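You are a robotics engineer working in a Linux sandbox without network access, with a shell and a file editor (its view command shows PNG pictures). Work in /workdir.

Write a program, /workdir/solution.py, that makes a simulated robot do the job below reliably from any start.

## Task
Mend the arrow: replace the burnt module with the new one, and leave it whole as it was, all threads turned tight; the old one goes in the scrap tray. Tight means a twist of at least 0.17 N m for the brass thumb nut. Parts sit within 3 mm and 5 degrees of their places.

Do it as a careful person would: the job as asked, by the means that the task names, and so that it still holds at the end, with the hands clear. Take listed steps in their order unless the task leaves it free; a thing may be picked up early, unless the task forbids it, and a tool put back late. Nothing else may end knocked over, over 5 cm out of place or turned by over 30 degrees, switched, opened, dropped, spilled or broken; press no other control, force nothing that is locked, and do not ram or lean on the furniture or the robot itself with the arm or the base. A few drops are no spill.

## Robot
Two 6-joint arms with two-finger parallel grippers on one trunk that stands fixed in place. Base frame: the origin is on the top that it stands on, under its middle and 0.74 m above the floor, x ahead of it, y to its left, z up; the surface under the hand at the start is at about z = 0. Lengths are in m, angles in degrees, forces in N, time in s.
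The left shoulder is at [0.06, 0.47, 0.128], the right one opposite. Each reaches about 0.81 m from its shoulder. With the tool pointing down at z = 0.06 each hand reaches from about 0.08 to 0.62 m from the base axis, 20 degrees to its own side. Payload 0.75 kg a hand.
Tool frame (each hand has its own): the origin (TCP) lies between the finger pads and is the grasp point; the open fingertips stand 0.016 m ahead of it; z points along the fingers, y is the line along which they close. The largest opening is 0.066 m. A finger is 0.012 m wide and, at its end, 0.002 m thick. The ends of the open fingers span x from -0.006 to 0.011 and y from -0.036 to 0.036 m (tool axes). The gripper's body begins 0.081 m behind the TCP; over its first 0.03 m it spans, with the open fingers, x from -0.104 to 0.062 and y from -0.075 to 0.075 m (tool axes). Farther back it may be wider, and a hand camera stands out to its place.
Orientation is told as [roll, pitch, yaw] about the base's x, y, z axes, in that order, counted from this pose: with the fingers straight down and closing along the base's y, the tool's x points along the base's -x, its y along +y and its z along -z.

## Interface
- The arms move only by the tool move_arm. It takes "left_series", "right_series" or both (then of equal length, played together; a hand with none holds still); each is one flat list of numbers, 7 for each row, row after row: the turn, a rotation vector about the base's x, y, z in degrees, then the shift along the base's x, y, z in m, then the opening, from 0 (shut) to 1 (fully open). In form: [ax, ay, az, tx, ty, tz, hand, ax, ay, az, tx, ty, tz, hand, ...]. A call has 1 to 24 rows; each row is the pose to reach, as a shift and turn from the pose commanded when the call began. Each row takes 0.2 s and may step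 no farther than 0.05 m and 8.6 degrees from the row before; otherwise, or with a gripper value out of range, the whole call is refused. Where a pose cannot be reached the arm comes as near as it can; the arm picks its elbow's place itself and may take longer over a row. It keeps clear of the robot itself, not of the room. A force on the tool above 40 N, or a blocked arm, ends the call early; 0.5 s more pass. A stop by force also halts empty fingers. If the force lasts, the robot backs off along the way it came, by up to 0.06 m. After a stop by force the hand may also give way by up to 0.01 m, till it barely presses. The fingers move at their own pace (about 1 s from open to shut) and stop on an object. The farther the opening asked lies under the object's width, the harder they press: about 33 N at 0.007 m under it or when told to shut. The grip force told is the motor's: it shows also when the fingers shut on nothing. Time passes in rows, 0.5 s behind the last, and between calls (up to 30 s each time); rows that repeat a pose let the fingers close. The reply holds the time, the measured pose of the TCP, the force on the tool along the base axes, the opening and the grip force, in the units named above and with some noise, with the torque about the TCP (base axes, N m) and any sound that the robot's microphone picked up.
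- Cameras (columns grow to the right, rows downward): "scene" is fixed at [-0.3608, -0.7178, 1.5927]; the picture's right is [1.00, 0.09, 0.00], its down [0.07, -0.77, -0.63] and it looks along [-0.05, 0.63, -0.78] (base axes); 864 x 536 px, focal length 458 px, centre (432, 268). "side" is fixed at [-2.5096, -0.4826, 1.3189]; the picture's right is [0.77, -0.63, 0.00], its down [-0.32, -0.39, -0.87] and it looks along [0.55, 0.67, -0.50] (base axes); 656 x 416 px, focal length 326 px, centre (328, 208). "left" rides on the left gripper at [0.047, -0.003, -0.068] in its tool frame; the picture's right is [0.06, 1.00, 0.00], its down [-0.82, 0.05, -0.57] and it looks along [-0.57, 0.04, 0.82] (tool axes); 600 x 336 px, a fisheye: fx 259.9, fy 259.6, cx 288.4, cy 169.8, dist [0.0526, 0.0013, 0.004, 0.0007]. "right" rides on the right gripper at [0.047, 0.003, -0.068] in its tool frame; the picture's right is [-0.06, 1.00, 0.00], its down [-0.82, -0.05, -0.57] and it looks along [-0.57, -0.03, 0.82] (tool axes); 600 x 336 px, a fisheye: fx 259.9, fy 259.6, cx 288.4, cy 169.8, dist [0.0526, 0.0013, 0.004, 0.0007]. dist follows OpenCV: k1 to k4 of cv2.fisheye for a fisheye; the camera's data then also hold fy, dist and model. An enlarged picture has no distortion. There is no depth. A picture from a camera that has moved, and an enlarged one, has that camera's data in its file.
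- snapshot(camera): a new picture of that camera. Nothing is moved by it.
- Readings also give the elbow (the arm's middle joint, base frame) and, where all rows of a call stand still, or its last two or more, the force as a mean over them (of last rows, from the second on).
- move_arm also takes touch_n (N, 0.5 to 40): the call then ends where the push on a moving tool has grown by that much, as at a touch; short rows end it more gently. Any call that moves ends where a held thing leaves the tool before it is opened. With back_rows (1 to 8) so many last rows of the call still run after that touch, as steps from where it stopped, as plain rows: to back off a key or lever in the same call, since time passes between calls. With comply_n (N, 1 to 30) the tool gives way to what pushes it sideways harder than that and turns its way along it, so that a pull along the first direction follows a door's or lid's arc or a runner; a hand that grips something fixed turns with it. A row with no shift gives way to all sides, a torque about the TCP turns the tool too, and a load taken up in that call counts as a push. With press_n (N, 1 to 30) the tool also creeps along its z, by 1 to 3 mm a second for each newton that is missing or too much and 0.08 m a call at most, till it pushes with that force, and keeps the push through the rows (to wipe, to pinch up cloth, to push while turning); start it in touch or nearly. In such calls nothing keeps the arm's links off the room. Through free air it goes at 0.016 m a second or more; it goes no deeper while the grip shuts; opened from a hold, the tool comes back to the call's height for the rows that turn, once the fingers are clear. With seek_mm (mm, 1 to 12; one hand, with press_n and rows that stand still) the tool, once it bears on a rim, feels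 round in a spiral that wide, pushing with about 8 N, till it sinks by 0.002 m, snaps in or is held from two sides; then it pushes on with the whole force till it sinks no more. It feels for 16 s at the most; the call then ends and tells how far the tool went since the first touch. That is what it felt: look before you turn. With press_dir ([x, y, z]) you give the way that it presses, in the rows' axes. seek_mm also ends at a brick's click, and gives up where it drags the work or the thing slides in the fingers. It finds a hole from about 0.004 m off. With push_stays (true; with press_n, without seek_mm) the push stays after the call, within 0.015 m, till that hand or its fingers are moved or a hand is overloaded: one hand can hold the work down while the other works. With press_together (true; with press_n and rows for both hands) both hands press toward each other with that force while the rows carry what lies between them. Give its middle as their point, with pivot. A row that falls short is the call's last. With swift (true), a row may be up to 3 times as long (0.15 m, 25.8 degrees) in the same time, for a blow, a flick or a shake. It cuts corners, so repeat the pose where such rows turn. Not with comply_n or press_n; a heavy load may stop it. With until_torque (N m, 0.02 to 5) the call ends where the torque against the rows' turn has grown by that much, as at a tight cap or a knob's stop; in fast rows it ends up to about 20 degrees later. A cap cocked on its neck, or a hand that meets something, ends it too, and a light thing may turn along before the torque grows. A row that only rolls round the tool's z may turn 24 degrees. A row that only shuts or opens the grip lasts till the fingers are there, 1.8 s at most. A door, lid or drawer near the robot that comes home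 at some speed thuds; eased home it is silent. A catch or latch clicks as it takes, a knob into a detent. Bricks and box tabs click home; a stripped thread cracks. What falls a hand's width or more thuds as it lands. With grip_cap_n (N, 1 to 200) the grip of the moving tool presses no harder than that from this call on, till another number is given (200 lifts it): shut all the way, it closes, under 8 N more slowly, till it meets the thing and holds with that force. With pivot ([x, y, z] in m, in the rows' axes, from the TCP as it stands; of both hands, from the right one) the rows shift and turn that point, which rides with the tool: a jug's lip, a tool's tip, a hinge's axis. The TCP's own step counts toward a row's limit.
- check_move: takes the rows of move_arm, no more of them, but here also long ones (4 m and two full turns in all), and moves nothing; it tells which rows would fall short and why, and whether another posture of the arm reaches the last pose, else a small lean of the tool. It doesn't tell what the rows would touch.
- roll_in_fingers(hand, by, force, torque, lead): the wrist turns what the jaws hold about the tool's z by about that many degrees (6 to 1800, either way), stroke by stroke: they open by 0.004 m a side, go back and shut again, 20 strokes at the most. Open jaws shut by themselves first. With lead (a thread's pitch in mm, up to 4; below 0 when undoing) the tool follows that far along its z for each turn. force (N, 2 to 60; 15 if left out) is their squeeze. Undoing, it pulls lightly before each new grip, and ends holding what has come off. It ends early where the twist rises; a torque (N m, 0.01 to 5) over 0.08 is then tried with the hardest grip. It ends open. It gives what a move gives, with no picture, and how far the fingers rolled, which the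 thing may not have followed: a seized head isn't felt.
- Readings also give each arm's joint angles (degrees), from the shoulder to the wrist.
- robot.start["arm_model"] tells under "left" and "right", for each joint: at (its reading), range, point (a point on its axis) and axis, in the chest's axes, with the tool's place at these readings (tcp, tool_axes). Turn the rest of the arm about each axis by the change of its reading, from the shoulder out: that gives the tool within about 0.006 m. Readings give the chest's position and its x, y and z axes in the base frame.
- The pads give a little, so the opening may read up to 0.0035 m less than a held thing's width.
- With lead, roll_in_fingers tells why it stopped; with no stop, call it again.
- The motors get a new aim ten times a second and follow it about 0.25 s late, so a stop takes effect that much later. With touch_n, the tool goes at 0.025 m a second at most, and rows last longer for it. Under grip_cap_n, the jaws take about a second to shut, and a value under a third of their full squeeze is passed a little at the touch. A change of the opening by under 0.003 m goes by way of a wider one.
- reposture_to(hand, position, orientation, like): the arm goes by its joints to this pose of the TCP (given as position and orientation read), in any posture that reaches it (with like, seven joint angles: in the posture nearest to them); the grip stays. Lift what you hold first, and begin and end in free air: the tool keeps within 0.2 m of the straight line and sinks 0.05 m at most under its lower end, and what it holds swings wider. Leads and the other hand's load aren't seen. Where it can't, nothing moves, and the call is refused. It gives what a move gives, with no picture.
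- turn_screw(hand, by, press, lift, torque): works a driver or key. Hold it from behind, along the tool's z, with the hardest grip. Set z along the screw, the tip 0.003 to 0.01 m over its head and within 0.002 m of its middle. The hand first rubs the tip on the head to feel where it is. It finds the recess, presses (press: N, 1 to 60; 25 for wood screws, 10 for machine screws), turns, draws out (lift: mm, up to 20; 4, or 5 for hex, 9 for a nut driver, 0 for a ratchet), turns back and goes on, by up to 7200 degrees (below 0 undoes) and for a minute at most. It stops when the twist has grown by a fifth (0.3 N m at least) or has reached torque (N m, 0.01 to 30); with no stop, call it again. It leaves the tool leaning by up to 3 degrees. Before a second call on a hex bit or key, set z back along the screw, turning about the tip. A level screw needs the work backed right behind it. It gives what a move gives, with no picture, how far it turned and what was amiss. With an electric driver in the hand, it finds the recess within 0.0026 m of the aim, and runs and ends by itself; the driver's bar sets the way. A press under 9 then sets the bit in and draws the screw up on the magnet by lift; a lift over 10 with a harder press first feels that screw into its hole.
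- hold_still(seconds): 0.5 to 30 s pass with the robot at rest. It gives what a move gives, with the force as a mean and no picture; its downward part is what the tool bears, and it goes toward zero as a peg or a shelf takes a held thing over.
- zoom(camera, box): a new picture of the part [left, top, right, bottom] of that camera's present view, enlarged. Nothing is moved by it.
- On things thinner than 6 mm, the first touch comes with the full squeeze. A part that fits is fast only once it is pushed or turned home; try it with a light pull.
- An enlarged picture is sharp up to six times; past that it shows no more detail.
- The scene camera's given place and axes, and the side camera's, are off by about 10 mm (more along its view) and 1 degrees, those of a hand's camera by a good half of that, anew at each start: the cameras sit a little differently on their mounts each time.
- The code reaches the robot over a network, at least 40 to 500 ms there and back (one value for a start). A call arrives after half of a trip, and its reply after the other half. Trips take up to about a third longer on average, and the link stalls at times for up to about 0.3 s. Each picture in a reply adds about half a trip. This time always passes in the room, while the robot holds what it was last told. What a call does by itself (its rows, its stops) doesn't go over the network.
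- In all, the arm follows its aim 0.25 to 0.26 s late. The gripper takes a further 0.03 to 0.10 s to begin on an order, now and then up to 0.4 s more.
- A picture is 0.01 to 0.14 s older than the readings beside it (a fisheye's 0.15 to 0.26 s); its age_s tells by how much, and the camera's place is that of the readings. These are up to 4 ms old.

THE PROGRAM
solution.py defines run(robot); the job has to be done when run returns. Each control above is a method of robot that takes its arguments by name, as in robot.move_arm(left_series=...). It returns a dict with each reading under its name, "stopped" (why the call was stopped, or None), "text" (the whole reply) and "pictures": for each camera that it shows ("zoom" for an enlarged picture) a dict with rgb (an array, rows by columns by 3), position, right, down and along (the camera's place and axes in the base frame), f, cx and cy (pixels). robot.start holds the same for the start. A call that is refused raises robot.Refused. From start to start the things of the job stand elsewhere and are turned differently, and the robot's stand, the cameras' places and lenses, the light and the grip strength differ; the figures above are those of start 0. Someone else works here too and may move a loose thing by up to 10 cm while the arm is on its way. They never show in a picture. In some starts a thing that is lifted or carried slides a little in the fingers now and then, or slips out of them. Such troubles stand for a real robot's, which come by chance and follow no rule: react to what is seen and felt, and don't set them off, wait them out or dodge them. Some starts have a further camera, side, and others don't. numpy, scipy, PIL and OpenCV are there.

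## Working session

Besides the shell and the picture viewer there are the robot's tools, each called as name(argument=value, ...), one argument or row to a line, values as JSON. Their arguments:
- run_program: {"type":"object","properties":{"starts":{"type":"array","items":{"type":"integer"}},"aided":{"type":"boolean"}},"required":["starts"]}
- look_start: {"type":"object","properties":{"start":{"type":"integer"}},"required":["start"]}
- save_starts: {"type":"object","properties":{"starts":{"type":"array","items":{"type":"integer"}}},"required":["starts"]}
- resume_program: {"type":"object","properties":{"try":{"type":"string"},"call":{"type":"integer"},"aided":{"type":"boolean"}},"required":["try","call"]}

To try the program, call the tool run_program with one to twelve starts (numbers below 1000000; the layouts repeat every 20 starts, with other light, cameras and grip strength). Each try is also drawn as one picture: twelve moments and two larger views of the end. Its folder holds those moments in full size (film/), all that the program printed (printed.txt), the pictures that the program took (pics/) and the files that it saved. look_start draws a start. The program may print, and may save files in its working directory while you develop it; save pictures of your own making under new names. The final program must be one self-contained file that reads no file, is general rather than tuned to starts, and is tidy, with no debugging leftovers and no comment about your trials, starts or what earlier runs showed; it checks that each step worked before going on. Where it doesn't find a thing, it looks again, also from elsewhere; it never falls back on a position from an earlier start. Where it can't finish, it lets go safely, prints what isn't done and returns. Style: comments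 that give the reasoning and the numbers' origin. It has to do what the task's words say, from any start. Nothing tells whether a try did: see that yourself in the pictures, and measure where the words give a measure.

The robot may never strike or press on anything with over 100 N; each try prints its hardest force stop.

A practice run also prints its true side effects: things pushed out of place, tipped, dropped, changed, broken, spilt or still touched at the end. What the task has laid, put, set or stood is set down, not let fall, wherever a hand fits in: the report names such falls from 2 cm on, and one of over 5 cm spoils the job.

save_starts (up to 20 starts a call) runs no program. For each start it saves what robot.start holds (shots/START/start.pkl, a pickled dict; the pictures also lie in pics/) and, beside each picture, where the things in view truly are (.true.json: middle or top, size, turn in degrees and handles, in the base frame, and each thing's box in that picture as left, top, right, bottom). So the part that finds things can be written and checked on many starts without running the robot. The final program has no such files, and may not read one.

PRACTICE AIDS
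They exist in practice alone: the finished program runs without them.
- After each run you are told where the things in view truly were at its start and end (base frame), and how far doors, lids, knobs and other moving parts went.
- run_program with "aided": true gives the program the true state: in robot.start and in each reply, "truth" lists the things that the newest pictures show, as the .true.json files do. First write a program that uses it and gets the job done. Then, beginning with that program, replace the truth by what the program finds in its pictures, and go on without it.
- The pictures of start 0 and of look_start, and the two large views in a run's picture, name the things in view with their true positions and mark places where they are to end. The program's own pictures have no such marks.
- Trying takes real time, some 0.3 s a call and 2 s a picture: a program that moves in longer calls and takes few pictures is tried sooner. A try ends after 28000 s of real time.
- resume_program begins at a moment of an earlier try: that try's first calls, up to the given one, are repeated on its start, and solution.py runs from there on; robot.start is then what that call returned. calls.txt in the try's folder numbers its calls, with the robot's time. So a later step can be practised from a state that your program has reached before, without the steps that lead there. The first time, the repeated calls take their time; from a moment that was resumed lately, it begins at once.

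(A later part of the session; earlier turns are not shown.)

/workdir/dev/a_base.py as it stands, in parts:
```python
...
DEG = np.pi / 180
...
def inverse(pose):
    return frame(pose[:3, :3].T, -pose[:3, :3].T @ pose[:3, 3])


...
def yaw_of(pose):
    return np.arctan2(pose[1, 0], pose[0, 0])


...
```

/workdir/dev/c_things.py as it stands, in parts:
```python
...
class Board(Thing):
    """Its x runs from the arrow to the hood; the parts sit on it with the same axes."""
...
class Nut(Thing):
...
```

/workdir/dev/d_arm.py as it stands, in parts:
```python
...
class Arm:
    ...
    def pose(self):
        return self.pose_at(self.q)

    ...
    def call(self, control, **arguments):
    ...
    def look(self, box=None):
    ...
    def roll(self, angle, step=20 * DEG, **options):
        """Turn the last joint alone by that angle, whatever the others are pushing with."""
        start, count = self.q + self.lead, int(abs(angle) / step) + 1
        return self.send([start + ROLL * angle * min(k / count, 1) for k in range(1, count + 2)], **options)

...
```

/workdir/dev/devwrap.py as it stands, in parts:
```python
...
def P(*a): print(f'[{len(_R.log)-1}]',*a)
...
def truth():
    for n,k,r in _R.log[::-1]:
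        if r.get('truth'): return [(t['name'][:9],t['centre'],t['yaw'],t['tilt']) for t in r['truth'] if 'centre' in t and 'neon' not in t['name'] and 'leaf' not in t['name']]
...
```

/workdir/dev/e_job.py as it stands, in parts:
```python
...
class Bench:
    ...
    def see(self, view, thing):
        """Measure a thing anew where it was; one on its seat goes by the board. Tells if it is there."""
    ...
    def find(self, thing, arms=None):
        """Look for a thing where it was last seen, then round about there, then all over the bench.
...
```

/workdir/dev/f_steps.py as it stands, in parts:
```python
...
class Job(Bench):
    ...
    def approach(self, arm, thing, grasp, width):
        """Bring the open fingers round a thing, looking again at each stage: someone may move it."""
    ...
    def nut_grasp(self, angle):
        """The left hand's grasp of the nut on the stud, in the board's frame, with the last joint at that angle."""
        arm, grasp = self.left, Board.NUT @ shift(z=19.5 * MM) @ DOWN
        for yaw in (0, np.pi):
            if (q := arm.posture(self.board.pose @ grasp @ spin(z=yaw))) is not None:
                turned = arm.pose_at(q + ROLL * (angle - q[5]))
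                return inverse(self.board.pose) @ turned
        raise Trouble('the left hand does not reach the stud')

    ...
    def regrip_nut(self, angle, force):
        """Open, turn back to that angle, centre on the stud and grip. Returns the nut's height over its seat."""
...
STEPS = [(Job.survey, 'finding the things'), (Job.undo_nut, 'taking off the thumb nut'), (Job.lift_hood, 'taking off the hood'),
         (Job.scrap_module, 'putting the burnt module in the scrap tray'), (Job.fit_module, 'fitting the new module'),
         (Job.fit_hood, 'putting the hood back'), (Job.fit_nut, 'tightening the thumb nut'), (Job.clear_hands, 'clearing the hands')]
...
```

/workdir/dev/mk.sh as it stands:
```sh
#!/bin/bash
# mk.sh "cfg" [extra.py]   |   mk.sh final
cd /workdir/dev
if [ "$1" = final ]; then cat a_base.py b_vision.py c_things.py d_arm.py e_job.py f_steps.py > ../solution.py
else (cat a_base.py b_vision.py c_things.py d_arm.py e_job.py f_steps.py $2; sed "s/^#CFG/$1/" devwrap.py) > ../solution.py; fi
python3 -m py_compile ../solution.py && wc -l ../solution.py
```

```bash
cd /workdir/runs; ls 028_start16 027_start16; grep -v "fit#\|settle" 028_start16/printed.txt | cut -c1-200 | head -150
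```

```text
027_start16:
calls.txt
film
film.png
fits.pkl
log.pkl
pics
printed.txt
solution.py
step5.pkl
step6.pkl
step9.pkl

028_start16:
calls.txt
film
film.png
fits.pkl
log.pkl
pics
printed.txt
solution.py
step6.pkl
[0] ===== fit_nut
[1]   roll -125 -> (237.0,78.7,57.9,y-47.8,t0.6) J6 19.6 lead -0.64 F [-0.6 -0.9 -0.2] T [ 0.2  -0.06  0.16] op 0.0238 
[2] J6 19.6 lead -0.64 T 0.16 board -64.87 [-65.0, -132.0]
[3]   roll -3 -> (236.9,78.6,57.9,y-50.8,t0.6) J6 16.6 lead -0.62 F [-1.5 -0.3 -0.7] T [ 0.03 -0.17  0.18] op 0.0238 
[4] J6 16.6 lead -0.62 T 0.18 board -64.94 [-65.0, -135.0]
[5]   roll -3 -> (236.9,78.6,57.9,y-53.7,t0.7) J6 13.7 lead -0.68 F [-2.   0.6  1. ] T [ 0.04 -0.12  0.17] op 0.0238 
[6] J6 13.7 lead -0.68 T 0.17 board -64.94 [-65.0, -138.0]
[7]   roll -3 -> (236.8,78.6,57.9,y-56.8,t0.7) J6 10.6 lead -0.64 F [-2.   0.9 -0.1] T [-0.01 -0.16  0.2 ] op 0.0238 
[8] J6 10.6 lead -0.64 T 0.20 board -64.98 [-65.0, -140.0]
[9]   roll -2 -> (236.8,78.5,57.9,y-58.0,t0.6) J6 9.5 lead -0.97 F [-1.8  0.4  0.1] T [ 0.02 -0.16  0.22] op 0.0238 
[10] J6 9.5 lead -0.97 T 0.22 board -64.99 [-65.0, -142.0]
[11]   roll -2 -> (236.7,78.5,57.9,y-59.9,t0.7) J6 7.5 lead -0.51 F [-2.6  3.  -0.9] T [-0.05 -0.2   0.17] op 0.0238 
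[12] J6 7.5 lead -0.51 T 0.17 board -65.06 [-65.0, -143.0]
[13]   roll -3 -> (236.6,78.6,57.9,y-62.8,t0.7) J6 4.7 lead -0.65 F [-2.5  4.4 -0.6] T [-0.16 -0.17  0.19] op 0.0238 
[14] J6 4.7 lead -0.65 T 0.19 board -65.06 [-65.0, -146.0]
[15]   roll -3 -> (236.5,78.6,57.9,y-65.8,t0.8) J6 1.6 lead -0.61 F [-0.3 -3.2  3.8] T [0.19 0.01 0.17] op 0.0234 
[16] J6 1.6 lead -0.61 T 0.17 board -65.05 [-65.0, -146.0]
[17]   roll -3 -> (236.6,78.4,57.9,y-68.8,t0.7) J6 -1.4 lead -0.63 F [ 0.  -1.5  3.2] T [ 0.25 -0.06  0.19] op 0.0234 
[18] J6 -1.4 lead -0.63 T 0.19 board -65.08 [-65.0, -147.0]
[19]   roll -3 -> (236.4,78.2,57.8,y-71.6,t0.8) J6 -4.2 lead -0.80 F [-3.4  3.4  0.8] T [-0.14 -0.09  0.24] op 0.0234 
[20] J6 -4.2 lead -0.80 T 0.24 board -65.03 [-65.0, -148.0]
[21]   roll -2 -> (236.4,78.1,57.8,y-73.1,t0.9) J6 -5.7 lead -0.82 F [-0.6 -2.8  4. ] T [ 0.27 -0.02  0.17] op 0.0234 
[22] J6 -5.7 lead -0.82 T 0.17 board -65.03 [-65.0, -149.0]
[23]   roll -3 -> (236.4,78.0,57.8,y-76.0,t0.8) J6 -8.6 lead -0.93 F [-2.7  2.7 -0.2] T [-0.07 -0.24  0.32] op 0.0234 
[24] J6 -8.6 lead -0.93 T 0.32 board -65.07 [-65.0, -151.0]
[25]   roll -2 -> (236.3,78.1,57.8,y-77.8,t1.0) J6 -10.4 lead -0.57 F [-4.3  3.4  0.1] T [-0.01 -0.2   0.32] op 0.0234 
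[26] J6 -10.4 lead -0.57 T 0.32 board -65.01 [-65.0, -153.0]
[27]   roll -2 -> (236.3,78.0,57.8,y-79.0,t0.9) J6 -11.6 lead -0.87 F [-0.4 -2.8  3.8] T [ 0.23 -0.01  0.27] op 0.0234 
[28] J6 -11.6 lead -0.87 T 0.27 board -65.03 [-65.0, -153.0]
[29]   roll -2 -> (236.2,78.2,57.8,y-80.7,t1.0) J6 -13.3 lead -0.69 F [-3.4  3.4 -0.1] T [-0.03 -0.04  0.24] op 0.0234 
[30] J6 -13.3 lead -0.69 T 0.24 board -65.10 [-65.0, -155.0]
[31]   roll -2 -> (236.2,78.1,57.8,y-81.7,t0.9) J6 -14.3 lead -1.18 F [ 0.  -2.7  3.5] T [0.24 0.02 0.33] op 0.0234 
[32] J6 -14.3 lead -1.18 T 0.33 board -65.09 [-65.0, -155.0]
[33]   roll -2 -> (236.2,78.0,57.8,y-83.4,t0.9) J6 -15.9 lead -1.08 F [-0.4 -2.8  5.5] T [0.34 0.02 0.36] op 0.0234 
[34] J6 -15.9 lead -1.08 T 0.36 board -65.08 [-65.0, -156.0]
[35]   roll -2 -> (236.0,78.3,57.8,y-85.0,t1.1) J6 -17.6 lead -0.92 F [-2.9  3.8 -0.5] T [ 0.03 -0.07  0.3 ] op 0.0234 
[36] J6 -17.6 lead -0.92 T 0.30 board -65.29 [-65.0, -157.0]
[37]   roll -2 -> (236.0,78.2,57.8,y-86.4,t1.1) J6 -19.0 lead -1.01 F [-0.4 -3.   3.8] T [ 0.3  -0.01  0.38] op 0.0234 
[38] J6 -19.0 lead -1.01 T 0.38 board -65.29 [-65.0, -158.0]
[39]   roll -2 -> (235.9,78.1,57.8,y-87.9,t1.1) J6 -20.5 lead -1.01 F [-1.7  1.5  3. ] T [ 0.11 -0.02  0.43] op 0.0234 
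[40] J6 -20.5 lead -1.01 T 0.43 board -65.29 [-65.0, -159.0]
[41]   press left 8 -> (235.9,78.1,57.7,y-88.0,t1.1) F [-0.1  2.6 12.9] other [-0.5 -0.2 -0.8] 
[42]   roll -1 -> (235.9,78.1,57.6,y-88.2,t1.0) J6 -20.8 lead -0.78 F [-2.6  3.5 14.2] T [ 0.15 -0.19  0.35] op 0.0234 
[43]   roll -1 -> (235.9,78.1,57.6,y-88.8,t1.0) J6 -21.4 lead -1.19 F [-3.2  4.2 13.3] T [ 0.07 -0.26  0.38] op 0.0234 
[44] J6 -21.4 lead -1.19 T 0.38 board -65.29 [-65.0, -159.0]
[45]   roll -1 -> (235.9,78.0,57.5,y-90.5,t1.1) J6 -23.1 lead -0.52 F [-2.1  3.3 12.5] T [ 0.02 -0.19  0.08] op 0.0234 
[46] J6 -23.1 lead -0.52 T 0.08 board -65.29 [-65.0, -161.0]
[47]   roll -1 -> (235.6,78.2,57.4,y-91.6,t1.1) J6 -24.2 lead -0.41 F [-2.6  4.5 13.3] T [-0.1  -0.27  0.21] op 0.0234 
[48] J6 -24.2 lead -0.41 T 0.21 board -65.29 [-65.0, -162.0]
[49]   roll -1 -> (235.6,78.2,57.4,y-92.3,t1.1) J6 -24.9 lead -0.72 F [-1.7  2.6 12.9] T [-0.06 -0.18  0.16] op 0.0234 
[50] J6 -24.9 lead -0.72 T 0.16 board -65.29 [-65.0, -162.0]
[51]   press left 16 -> (235.6,78.2,57.2,y-92.4,t1.0) F [-2.3  2.6 22.9] other [-0.5  0.5  0.4] 
[52]   roll -1 -> (235.6,78.2,57.2,y-92.7,t1.0) J6 -25.2 lead -0.43 F [-0.1  0.1 24.8] T [ 0.29 -0.23  0.09] op 0.0238 
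[53]   roll -1 -> (235.6,78.2,57.2,y-93.4,t1.0) J6 -25.9 lead -0.74 F [-0.4  0.6 23.3] T [ 0.19 -0.24  0.13] op 0.0234 
[54] J6 -25.9 lead -0.74 T 0.13 board -65.29 [-65.0, -164.0]
[55]   roll -1 -> (235.6,78.2,57.1,y-94.6,t1.0) J6 -27.1 lead -0.51 F [-2.1 -0.3 23.2] T [ 0.14 -0.35  0.12] op 0.0234 
[56] J6 -27.1 lead -0.51 T 0.12 board -65.29 [-65.0, -165.0]
[57]   roll -1 -> (235.5,78.2,57.1,y-95.3,t1.0) J6 -27.8 lead -0.83 F [-2.1  4.2 22.4] T [-0.02 -0.52  0.2 ] op 0.0234 
[58] J6 -27.8 lead -0.83 T 0.20 board -65.29 [-65.0, -166.0]
[59]   roll -1 -> (235.5,78.2,57.1,y-96.4,t1.0) J6 -28.9 lead -0.70 F [-3.2  4.5 22.4] T [-0.03 -0.65  0.32] op 0.0234 
[60] J6 -28.9 lead -0.70 T 0.32 board -65.29 [-65.0, -167.0]
[61]   press left 24 -> (235.5,78.1,57.0,y-96.5,t1.0) F [-1.3  1.2 32.9] other [ 0.6  0.5 -0.5] 
[62]   roll -1 -> (235.5,78.1,57.0,y-96.6,t1.0) J6 -29.0 lead -0.68 F [-1.7  1.  32.5] T [ 0.22 -0.24  0.2 ] op 0.0234 
[63]   roll -1 -> (235.5,78.1,57.0,y-97.6,t1.0) J6 -30.0 lead -0.69 F [-1.4  0.3 33. ] T [ 0.28 -0.55  0.27] op 0.0234 
[64] J6 -30.0 lead -0.69 T 0.27 board -65.37 [-65.0, -168.0]
[65]   roll -1 -> (235.4,78.1,57.0,y-98.6,t1.0) J6 -31.0 lead -0.67 F [-1.3  0.6 33.1] T [ 0.4  -0.66  0.35] op 0.0234 
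[66] J6 -31.0 lead -0.67 T 0.35 board -65.31 [-65.0, -169.0]
[67]   roll -1 -> (235.4,78.1,57.0,y-99.7,t1.0) J6 -32.1 lead -0.58 F [-2.6  1.1 34. ] T [ 0.28 -0.77  0.35] op 0.0234 
[68] J6 -32.1 lead -0.58 T 0.35 board -65.40 [-65.0, -170.0]
[69]   roll -1 -> (235.4,78.2,57.0,y-99.9,t1.0) J6 -32.3 lead -1.38 F [-2.6  1.2 33.6] T [ 0.17 -0.36  0.35] op 0.0234 
[70] J6 -32.3 lead -1.38 T 0.35 board -65.39 [-65.0, -171.0]
[72]   roll 1 -> (235.4,78.1,57.2,y-99.8,t0.9) J6 -32.1 lead 0.62 F [ 0.2 -1.2  7. ] T [ 0.15 -0.07 -0.26] op 0.0234 
[73] J6 -32.1 lead 0.62 T -0.26 board -65.46 [-65.0, -171.0]
[74]   roll 1 -> (235.4,78.0,57.1,y-98.8,t0.8) J6 -31.0 lead 0.49 F [ 0.4 -1.2  6.2] T [ 0.16 -0.03 -0.26] op 0.0234 
[75] J6 -31.0 lead 0.49 T -0.26 board -65.45 [-65.0, -171.0]
[76]   roll 1 -> (235.4,77.9,57.2,y-98.3,t0.8) J6 -30.5 lead 0.99 F [-3.   4.6  2.6] T [-0.06 -0.31 -0.31] op 0.0234 
[77] J6 -30.5 lead 0.99 T -0.31 board -65.33 [-65.0, -171.0]
[78]   roll 1 -> (235.4,77.8,57.2,y-97.4,t0.8) J6 -29.6 lead 1.10 F [-2.   4.3  4.3] T [-0.02 -0.3  -0.35] op 0.0234 
[79] J6 -29.6 lead 1.10 T -0.35 board -65.49 [-65.0, -170.0]
[80]   roll 1 -> (235.5,77.6,57.3,y-95.9,t0.8) J6 -28.1 lead 0.57 F [-3.   4.1  2.2] T [-0.26 -0.18 -0.23] op 0.0234 
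[81] J6 -28.1 lead 0.57 T -0.23 board -65.34 [-65.0, -169.0]
[82]   roll 1 -> (235.5,77.7,57.2,y-95.1,t0.9) J6 -27.4 lead 0.87 F [-2.2  4.5  1.4] T [-0.2  -0.33 -0.29] op 0.0234 
[83] J6 -27.4 lead 0.87 T -0.29 board -65.34 [-65.0, -168.0]
[84]   roll 1 -> (235.6,77.7,57.2,y-93.5,t0.9) J6 -25.8 lead 0.25 F [-3.1  4.7  2.3] T [-0.2  -0.09 -0.26] op 0.0234 
[85] J6 -25.8 lead 0.25 T -0.26 board -65.34 [-65.0, -167.0]
[86]   roll 1 -> (235.8,77.8,57.2,y-92.9,t0.8) J6 -25.2 lead 0.69 F [ 1.  -1.4  7.7] T [ 0.14 -0.24 -0.26] op 0.0234 
[87] J6 -25.2 lead 0.69 T -0.26 board -65.34 [-65.0, -166.0]
[88]   roll 1 -> (235.9,77.8,57.2,y-91.7,t0.9) J6 -24.0 lead 0.47 F [-2.2  5.3  2.4] T [-0.2   0.   -0.16] op 0.0234 
[89] J6 -24.0 lead 0.47 T -0.16 board -65.34 [-65.0, -165.0]
[90]   roll 1 -> (235.9,77.8,57.2,y-90.3,t0.8) J6 -22.6 lead 0.09 F [ 0.5 -0.6  6.2] T [ 0.04  0.12 -0.17] op 0.0234 
[91] J6 -22.6 lead 0.09 T -0.17 board -65.34 [-65.0, -164.0]
[92]   roll 1 -> (235.9,77.8,57.2,y-90.1,t0.9) J6 -22.4 lead 0.85 F [-3.5  4.6  2. ] T [-0.12 -0.43 -0.17] op 0.0234 
[93] J6 -22.4 lead 0.85 T -0.17 board -65.34 [-65.0, -164.0]
[94]   roll 1 -> (236.0,77.8,57.2,y-88.4,t0.8) J6 -20.7 lead 0.19 F [-1.9  4.8  3.2] T [-0.27 -0.08 -0.14] op 0.0234 
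[95] J6 -20.7 lead 0.19 T -0.14 board -65.34 [-65.0, -162.0]
[96]   roll 1 -> (236.0,77.8,57.2,y-88.2,t0.9) J6 -20.5 lead 0.95 F [ 0.3 -2.4  6.7] T [ 0.24 -0.3  -0.17] op 0.0234 
[97] J6 -20.5 lead 0.95 T -0.17 board -65.34 [-65.0, -162.0]
[98]   roll 1 -> (236.1,77.8,57.2,y-86.5,t0.8) J6 -18.8 lead 0.29 F [-2.   5.7  2.1] T [-0.19 -0.21 -0.09] op 0.0234 
[99] J6 -18.8 lead 0.29 T -0.09 board -65.38 [-65.0, -160.0]
[99] CHECKPOINT 6 fit_nut [('arrow sig', [0.225, 0.157, 0.024], -65.0, 0), ('grey hood', [0.257, 0.088, 0.026], -65.0, 0), ('brass thu', [0.234, 0.078, 0.047], -160.0, 0), ('burnt mod', [0.278, -0.155
```

```bash
cd /workdir/runs; grep -v "fit#\|settle" 021_start16/printed.txt | cut -c1-220 | sed -n 25,90p; cat ../shots/16/pics/*left.true.json | head -c 3000
```

```text
[31] travel right (239.9,57.2,86.6,y72.0,t30.0) miss [-0.62 -1.03  2.49  0.12  0.01  0.32] q [69. 24. 89.  7. 39. -1.] sag [ 0.06 -0.03  0.22 -0.21 -1.75  0.8 ] 
[32] calib [ 0.47  0.15 -0.23 -2.46  0.13 -2.22] [ 2.3   0.85 -0.65 -6.44 -1.49 -0.33] board (229.3,158.0,-0.0,y-63.1,t0.0) 
[33] travel right (270.0,-290.0,200.0,y90.0,t0.0) miss [ 1.56  1.75  5.36  0.48 -0.76 -0.44] q [ 38. -16. 111.   6.  85. -48.] sag [-0.1   0.22  1.02 -0.07 -1.9   0.19] 
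[35] travel right (270.0,-160.0,200.0,y90.0,t0.0) miss [ 0.84 -0.19 -5.55 -0.7   0.76  0.11] q [ 53.   3.  92.   7.  87. -34.] sag [ 0.15 -0.6   0.98 -0.3  -2.05  0.57] 
[37] travel right (260.0,-446.5,220.0,y0.0,t0.0) miss [ 1.14 -1.43  6.67  0.15 -1.2   0.05] q [  4. -31. 119.   6.  92.   6.] sag [ 0.6   0.02  1.83 -0.32 -2.31  1.07] 
[39] travel left (243.5,33.1,187.9,y88.7,t20.0) miss [ -1.52   0.5  -11.59   1.5    0.23  -0.26] q [ 67.  10.  89.   2.  62. 159.] sag [ 0.18 -1.01  0.28  0.08 -1.15  0.14] 
[41] travel left (270.0,100.0,200.0,y90.0,t0.0) miss [-0.3  -1.65  1.9  -0.22 -0.18 -0.16] q [ 60.  13.  78.   2.  89. 153.] sag [ 0.02 -1.07  0.73  0.12 -1.26  0.14] 
[43] travel left (270.0,230.0,200.0,y90.0,t0.0) miss [-1.22 -0.15  3.78 -0.33 -0.2   0.13] q [ 48.  -8. 104.   3.  84. 141.] sag [-0.13 -0.62  0.97  0.12 -1.57 -0.13] 
[45] travel left (270.0,360.0,200.0,y90.0,t0.0) miss [-0.58 -1.44  2.71 -0.42 -0.8  -0.32] q [ 28. -24. 118.   3.  84. 120.] sag [-0.5   0.01  0.99  0.12 -1.31 -0.18] 
[47] travel left (260.0,446.5,220.0,y0.0,t0.0) miss [ 0.56  1.65 -1.63 -0.16  0.18  0.13] q [  6. -30. 120.   3.  90.   8.] sag [ 0.16 -0.18  0.8  -0.06 -1.11  0.36] 
[48] travel right (282.8,-152.6,110.0,y-0.2,t0.0) miss [-6.54 -0.21 -6.34 -0.91  0.46  0.55] q [ 53.   9. 103.   6.  71.  56.] sag [-0.18 -0.11  0.71 -0.18 -2.14  0.49] 
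[49] FOUND scrap tray (281.3,-152.6,-1.5,y82.3,t0.2) back 0.360 
[50] travel right (170.9,-121.3,110.0,y0.4,t0.0) miss [ 1.07  1.35  2.2   0.62 -0.25 -0.12] q [ 70.   4. 107.   6.  69.  72.] sag [-0.11  0.17  0.79 -0.13 -1.84  0.43] 
[51] FOUND new module (167.0,-119.5,1.2,y79.8,t0.1) back 0.360 
[51] CHECKPOINT 0 survey [('arrow sig', [0.227, 0.157, 0.024], -63.0, 0), ('grey hood', [0.261, 0.09, 0.026], -63.0, 0), ('new modul', [0.163, -0.119, 0.01], 80.0, 0), ('brass thu', [0.239, 0.079, 0.047], -63.0, 0), ('sc
[51] ===== undo_nut
[52] travel right (260.0,-446.5,220.0,y0.0,t0.0) miss [ 4.08 -1.12  1.77  0.05  0.48 -0.17] q [  4. -30. 119.   7.  92.   7.] sag [ 0.44  0.17  1.38 -0.13 -2.3   0.8 ] 
[53] travel left (240.9,79.8,110.0,y0.2,t0.0) miss [-3.51  1.94 -8.64  1.3   0.4  -0.19] q [65. 17. 91.  2. 73. 68.] sag [-0.17 -0.85  0.56  0.15 -1.34  0.14] 
[54] FOUND thumb nut (240.7,80.5,40.3,y-63.3,t0.1) back 0.360 
[56] travel left (240.6,80.5,90.3,y147.8,t0.2) miss [ 1.05  1.    0.4  -0.03  0.13  0.6 ] q [  64.   18.   93.    3.   70. -145.] sag [ 0.07 -0.76  0.5   0.01 -1.41 -0.16] 
[74]   off_seat thumb nut [-0.59  0.27 -0.26 -0.05 -0.16  0.  ] 
[78] GRIP thumb nut left 0.0241 (240.2,79.5,59.2,y147.5,t0.6) 
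[78]   nut height -0.26 board (229.2,158.0,-0.4,y-63.5,t0.3) 
[79]   press left 12 -> (240.2,79.4,59.0,y147.5,t0.5) F [-2.3  4.1 18.2] other [ 0.   0.4 -0.2] 
[80]   roll 15 -> (240.5,79.5,57.3,y162.2,t0.5) J6 -129.8 lead 0.34 F [ 0.7 -0.2 18.1] T [ 0.05 -0.02 -0.17] op 0.0238 
[82]   roll 275 -> (240.0,79.1,57.6,y76.9,t0.5) J6 144.9 lead 0.14 F [ 1.6 -3.9  7.8] T [ 0.29  0.25 -0.12] op 0.0234 
[87]   off_seat thumb nut [-0.75  0.09  0.48  0.   -0.16 -0.  ] 
[92] GRIP thumb nut left 0.0238 (240.1,79.4,59.9,y147.9,t0.2) 
[92]   nut height 0.22 board (229.4,157.3,-0.3,y-63.7,t0.3) 
[93]   roll 290 -> (239.7,78.9,60.7,y77.3,t0.1) J6 144.8 lead 0.39 F [ 2.8 -4.1  0.9] T [ 0.12  0.12 -0.14] op 0.0238 
[98]   off_seat thumb nut [-0.75  0.01  0.74  0.03 -0.2   0.  ] 
[100] GRIP thumb nut left 0.0241 (239.6,78.8,62.0,y147.8,t0.2) 
[100]   nut height 0.96 board (229.0,156.7,-0.4,y-63.9,t0.3) 
[101]   roll 290 -> (239.3,79.2,62.7,y76.9,t0.1) J6 144.3 lead 0.52 F [ 0.4 -0.5 -0.9] T [-0.09 -0.03 -0.16] op 0.0238 
[106]   off_seat thumb nut [-0.78  0.16  0.89 -0.01 -0.16  0.  ] 
[111] GRIP thumb nut left 0.0231 (238.4,79.3,60.3,y147.7,t0.3) 
[111]   nut height 1.85 board (228.3,156.8,-0.2,y-63.9,t0.3) 
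[112]   roll 290 -> (239.1,79.8,61.0,y77.5,t0.2) J6 144.9 lead 0.04 F [0.7 1.1 3.4] T [-0.19 -0.05 -0.04] op 0.0231 
[117]   off_seat thumb nut [-0.79  0.04  0.79  0.02 -0.2   0.  ] 
[120] GRIP thumb nut left 0.0238 (238.7,78.8,62.2,y147.5,t0.3) 
[120]   nut height 2.65 board (228.4,156.9,-0.1,y-64.1,t0.3) 
[121]   roll 290 -> (239.0,78.1,62.9,y76.8,t0.5) J6 144.3 lead 0.50 F [1.5 0.3 0. ] T [-0.12 -0.12 -0.08] op 0.0238 
[126]   off_seat thumb nut [-0.73  0.17  0.95 -0.02 -0.18  0.  ] 
[129] GRIP thumb nut left 0.0238 (238.8,78.2,63.4,y148.0,t0.7) 
[129]   nut height 3.59 board (228.3,155.7,-0.2,y-64.0,t0.3) 
[130]   roll 290 -> (239.2,78.4,63.9,y77.5,t0.7) J6 145.2 lead 0.05 F [ 2.7 -4.   6.8] T [ 0.24 -0.06 -0.14] op 0.0238 
[135]   off_seat thumb nut [-0.81  0.02  0.61 -0.03 -0.18  0.  ] 
[138] GRIP thumb nut left 0.0234 (239.2,77.7,64.7,y148.2,t1.0) 
[138]   nut height 4.20 board (228.4,155.7,-0.3,y-64.0,t0.3) 
[139]   roll 289 -> (239.2,77.5,65.1,y77.2,t1.0) J6 144.8 lead -0.03 F [ 2.3 -2.5 -0.2] T [ 0.13 -0.04 -0.07] op 0.0234 
[144]   off_seat thumb nut [-0.7   0.06  0.82 -0.02 -0.17 -0.  ] 
[146] GRIP thumb nut left 0.0238 (239.1,76.9,64.3,y147.6,t0.1) 
[146]   nut height 5.02 board (228.6,154.7,-0.3,y-63.9,t0.3) 
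[147]   roll 290 -> (239.2,76.5,64.6,y76.9,t0.2) J6 144.7 lead 0.09 F [-0.4  3.8  3.6] T [ 0.17  0.02 -0.09] op 0.0238 
[152]   off_seat thumb nut [-0.62 -0.08  0.41  0.02 -0.22  0.  ] 
[157] GRIP thumb nut left 0.0238 (238.9,76.8,64.4,y147.5,t0.3) 
[157]   nut height 5.43 board (228.4,154.4,-0.2,y-63.9,t0.3) 
[158]   roll 289 -> (239.2,76.9,64.6,y76.9,t0.4) J6 144.9 lead 0.03 F [-1.5  5.2  0.1] T [-0.14  0.02 -0.03] op 0.0238 
[161]   held True [  0.88   0.45 -18.84] tilt 0.5 
[162] travel left (160.1,39.2,48.9,y76.9,t0.5) miss [-0.85 -0.97  2.06 -0.25 -0.17 -0.35] q [ 77.  22.  94.   2.  63. 156.] sag [ 0.16 -0.64  0.33  0.   -1.25  0.22] 
[163]   held True [  1.15   0.26 -19.51] tilt 0.4 
[166]   set_down 8.1 -> (159.4,38.6,18.1,y76.9,t0.6) F [-1.   0.  15.1] load (159.6,39.7,-1.4,y-134.5,t0.5) 
[170] CHECKPOINT 1 undo_nut [('arrow sig', [0.227, 0.154, 0.024], -64.0, 0), ('grey hood', [0.259, 0.087, 0.026], -64.0, 0), ('new modul', [0.163, -0.119, 0.01], 80.0, 0), ('brass thu', [0.158, 0.037, 0.007], 8.0, 0), ('
{"time_s": 0.0, "things": [{"name": "arrow sign board", "centre": [0.227, 0.157, 0.024], "size": [0.24, 0.132, 0.047], "yaw": -63.0, "tilt": 0, "foot_top_z": [0.0, 0.047], "box": [49, -146, 368, 63]}, {"name": "grey hood", "centre": [0.261, 0.09, 0.026], "size": [0.048, 0.092, 0.028], "yaw": -63.0, "tilt": 0, "foot_top_z": [0.012, 0.04], "box": [55, -107, 206, 42]}, {"name": "new module", "centre": [0.163, -0.119, 0.01], "size": [0.024, 0.046, 0.019], "yaw": 80.0, "tilt": 0, "foot_top_z": [0.0, 0.019]}, {"name": "brass thumb nut", "centre": [0.239, 0.079, 0.047], "size": [0.025, 0.025, 0.014], "yaw": -63.0, "tilt": 0, "foot_top_z": [0.04, 0.054], "box": [83, -79, 134, -31]}, {"name": "scrap tray", "top": [0.276, -0.152, 0.004], "size": [0.104, 0.084], "yaw": 82.0},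 {"name": "scrap tray", "centre": [0.276, -0.152, 0.012], "size": [0.11, 0.09, 0.024], "yaw": 82.0, "tilt": 0, "foot_top_z": [0.0, 0.024], "box": [-22, -31, 52, 79]}, {"name": "arrow sign leaflet", "centre": [0.571, -0.008, 0.133], "size": [0.42, 0.193, 0.265], "yaw": -90.0, "tilt": 0, "foot_top_z": [0.0, 0.265], "box": [19, 148, 273, 420]}, {"name": "yellow neon reel", "centre": [0.545, 0.405, 0.018], "size": [0.156, 0.156, 0.036], "yaw": -138.0, "tilt": 0, "foot_top_z": [0.0, 0.036], "box": [349, 148, 448, 238]}, {"name": "blue neon vee", "centre": [0.294, -0.315, 0.008], "size": [0.122, 0.06, 0.016], "yaw": -86.0, "tilt": 0, "foot_top_z": [0.0, 0.016]}, {"name": "orange neon curl", "centre": [0.391, -0.34, 0.008], "size": [0.05, 0.035, 0.016], "yaw": -98.0, "tilt": 0, "foot_top_z": [0.0, 0.016]}, {"name": "long blue neon stroke", "centre": [0.195, -0.315, 0.008], "size": [0.124, 0.008, 0.016], "yaw": -93.0, "tilt": 0, "foot_top_z": [0.0, 0.016]}]}
```

```bash
cd /workdir/dev; sed -i 's/Board.NUT @ shift(z=19.5 \* MM) @ DOWN/Board.NUT @ shift(z=21 * MM) @ DOWN/' f_steps.py
cat > x9.py <<'EOF'

def undo_nut(self):
    arm=self.left
    def show():
        r=arm.call('hold_still',seconds=1.0); t=arm.torque[2]; f=arm.force
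        v=arm.look(); self.see(v,self.board)
        P(f'J6 {arm.q[5]/DEG:.1f} cmd {arm.command[5]/DEG:.2f} T {t:.2f} F {f} z {arm.pose[2,3]*1000:.1f} board {yaw_of(self.board.pose)/DEG:.2f}',[t[2] for t in truth() if 'brass' in t[0] or 'arrow' in t[0]])
    self.find(self.nut,[arm])
    self.approach(arm,self.nut,inverse(Board.NUT)@self.nut_grasp(0),Nut.size[0])
    self.regrip_nut(0,200); show()
    for k in range(24): arm.roll(1*DEG); show()
    for k in range(45):
        arm.roll(-1*DEG); show()
        if arm.torque[2]>0.5: break
    for k in range(24): arm.roll(1*DEG); show()
Job.undo_nut=undo_nut; STEPS[1]=(undo_nut,'x')
EOF
./mk.sh "RESUME=('021_start16',0);UNTIL=1" x9.py
```

```text
1767 ../solution.py
```

resume_program(
  try="021_start16",
  call=51,
  aided=true,
)

```text
start 16: the program ran to its end; ended at 542 s after 309 calls; force stops 0; side effects: arrow nut is still touched; picture: runs/029_start16/film.png
truly, at the start (base frame, m): arrow sign board middle [0.227, 0.157, 0.024], turned -63.0 degrees; grey hood middle [0.261, 0.09, 0.026], turned -63.0 degrees; new module middle [0.163, -0.119, 0.01], turned 80.0 degrees; brass thumb nut middle [0.239, 0.079, 0.047], turned -63.0 degrees; scrap tray top [0.276, -0.152, 0.004], turned 82.0 degrees; scrap tray middle [0.276, -0.152, 0.012], turned 82.0 degrees; arrow sign leaflet middle [0.571, -0.008, 0.133], turned -90.0 degrees; yellow neon reel middle [0.545, 0.405, 0.018], turned -138.0 degrees; blue neon vee middle [0.294, -0.315, 0.008], turned -86.0 degrees; orange neon curl middle [0.391, -0.34, 0.008], turned -98.0 degrees; long blue neon stroke middle [0.195, -0.315, 0.008], turned -93.0 degrees
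truly, at the end (base frame, m): arrow sign board middle [0.227, 0.156, 0.025], turned -63.0 degrees; grey hood middle [0.261, 0.089, 0.028], turned -63.0 degrees; new module middle [0.163, -0.119, 0.01], turned 80.0 degrees; brass thumb nut middle [0.239, 0.078, 0.049], turned -50.0 degrees; scrap tray top [0.276, -0.152, 0.004], turned 82.0 degrees; marked clear plate middle [0.27, -0.53, 0.005], turned -90.0 degrees; scrap tray middle [0.276, -0.152, 0.012], turned 82.0 degrees; blue neon vee middle [0.294, -0.315, 0.008], turned -86.0 degrees; long blue neon stroke middle [0.195, -0.315, 0.008], turned -93.0 degrees; orange neon curl middle [0.391, -0.34, 0.008], turned -98.0 degrees; arrow sign leaflet middle [0.571, -0.008, 0.133], turned -90.0 degrees; gel glue bottle middle [0.385, -0.725, 0.061], turned -90.0 degrees; cocktail sign leaflet middle [0.569, -0.53, 0.133], turned -90.0 degrees
 sign 0.43/18 (241.7,131.2,0.0,y-63.3,t0.0) d=[-0.41 -0.21  0.   -0.    0.    0.21] 
[294] J6 -2.5 cmd -1.81 T -0.19 F [ 0.2 -0.4 -2.3] z 64.3 board -63.55 [-63.0, -56.0]
[295]   roll 1 -> (240.8,79.9,64.3,y-68.5,t0.8) J6 -1.1 lead -0.55 F [ 1.6  1.5 -3.5] T [-0.09  0.23 -0.13] op 0.0234 
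[297]   fit#157 sign 0.64/28 (242.8,131.0,2.3,y-63.3,t0.1) d=[ 0.65 -0.4   2.26  0.02 -0.13  0.26] 
[297]   fit#158 sign 0.62/28 (242.8,131.0,2.3,y-63.3,t0.1) d=[ 0.64 -0.39  2.29  0.01 -0.14  0.29] 
[297] J6 -1.0 cmd -0.81 T -0.08 F [ 0.4  1.4 -3.2] z 64.3 board -63.29 [-63.0, -54.0]
[298]   roll 1 -> (240.6,79.9,64.3,y-67.9,t0.8) J6 -0.5 lead -0.08 F [ 0.3 -0.7 -2.5] T [ 0.09 -0.06 -0.17] op 0.0234 
[300]   fit#159 sign 0.62/28 (243.0,130.3,2.4,y-63.3,t0.1) d=[ 0.18 -0.7   2.35  0.01 -0.13  0.02] 
[300]   fit#160 sign 0.62/28 (243.0,130.4,2.3,y-63.3,t0.1) d=[ 0.15 -0.65  2.35  0.01 -0.14  0.02] 
[300] J6 -0.4 cmd 0.19 T -0.17 F [ 0.8  0.2 -3.9] z 64.2 board -63.28 [-63.0, -53.0]
[301]   roll 1 -> (240.5,79.8,64.2,y-66.9,t0.8) J6 0.5 lead 0.00 F [ 0.4  0.9 -3.5] T [ 0.08 -0.07 -0.15] op 0.0234 
[303]   fit#161 sign 0.62/29 (243.1,129.6,2.2,y-63.4,t0.1) d=[ 0.17 -0.7   2.24 -0.   -0.13 -0.11] 
[303]   fit#162 sign 0.62/29 (243.1,129.7,2.2,y-63.4,t0.1) d=[ 0.13 -0.63  2.23  0.01 -0.14 -0.12] 
[303] J6 0.5 cmd 1.19 T -0.18 F [ 0.7 -0.9 -4.1] z 64.2 board -63.38 [-63.0, -53.0]
[304]   roll 1 -> (240.4,79.8,64.2,y-65.8,t0.8) J6 1.6 lead -0.10 F [ 0.6 -0.3 -3.1] T [-0.03  0.2  -0.11] op 0.0234 
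[306]   fit#163 sign 0.59/29 (243.5,129.0,2.2,y-63.3,t0.1) d=[ 0.33 -0.6   2.22  0.   -0.14  0.04] 
[306]   fit#164 sign 0.59/29 (243.4,129.1,2.2,y-63.3,t0.1) d=[ 0.3  -0.55  2.22  0.   -0.14  0.04] 
[306] J6 1.6 cmd 2.19 T -0.12 F [ 0.1  0.2 -3.5] z 64.2 board -63.38 [-63.0, -51.0]
[307]   roll 1 -> (240.5,79.9,64.2,y-64.9,t0.8) J6 2.6 lead -0.09 F [-0.1  1.1 -3.9] T [-0.06  0.19 -0.1 ] op 0.0234 
[309]   fit#165 sign 0.60/30 (243.6,129.1,2.3,y-63.3,t0.2) d=[ 0.5  -0.53  2.28  0.01 -0.15  0.07] 
[309]   fit#166 sign 0.60/30 (243.6,129.1,2.3,y-63.3,t0.2) d=[ 0.47 -0.48  2.28  0.   -0.15  0.08] 
[309] J6 2.7 cmd 3.19 T -0.15 F [ 0.5  0.5 -3.9] z 64.2 board -63.38 [-63.0, -50.0]
[309] CHECKPOINT 1 undo_nut [('arrow sig', [0.227, 0.156, 0.025], -63.0, 1), ('grey hood', [0.261, 0.089, 0.028], -63.0, 1), ('new modul', [0.163, -0.119, 0.01], 80.0, 0), ('brass thu', [0.239, 0.078, 0.049], -50.0, 1), ('marked cl', [0.27, -0.53, 0.005], -90.0, 0), ('scrap tra', [0.276, -0.152, 0.012], 82.0, 0)]
```

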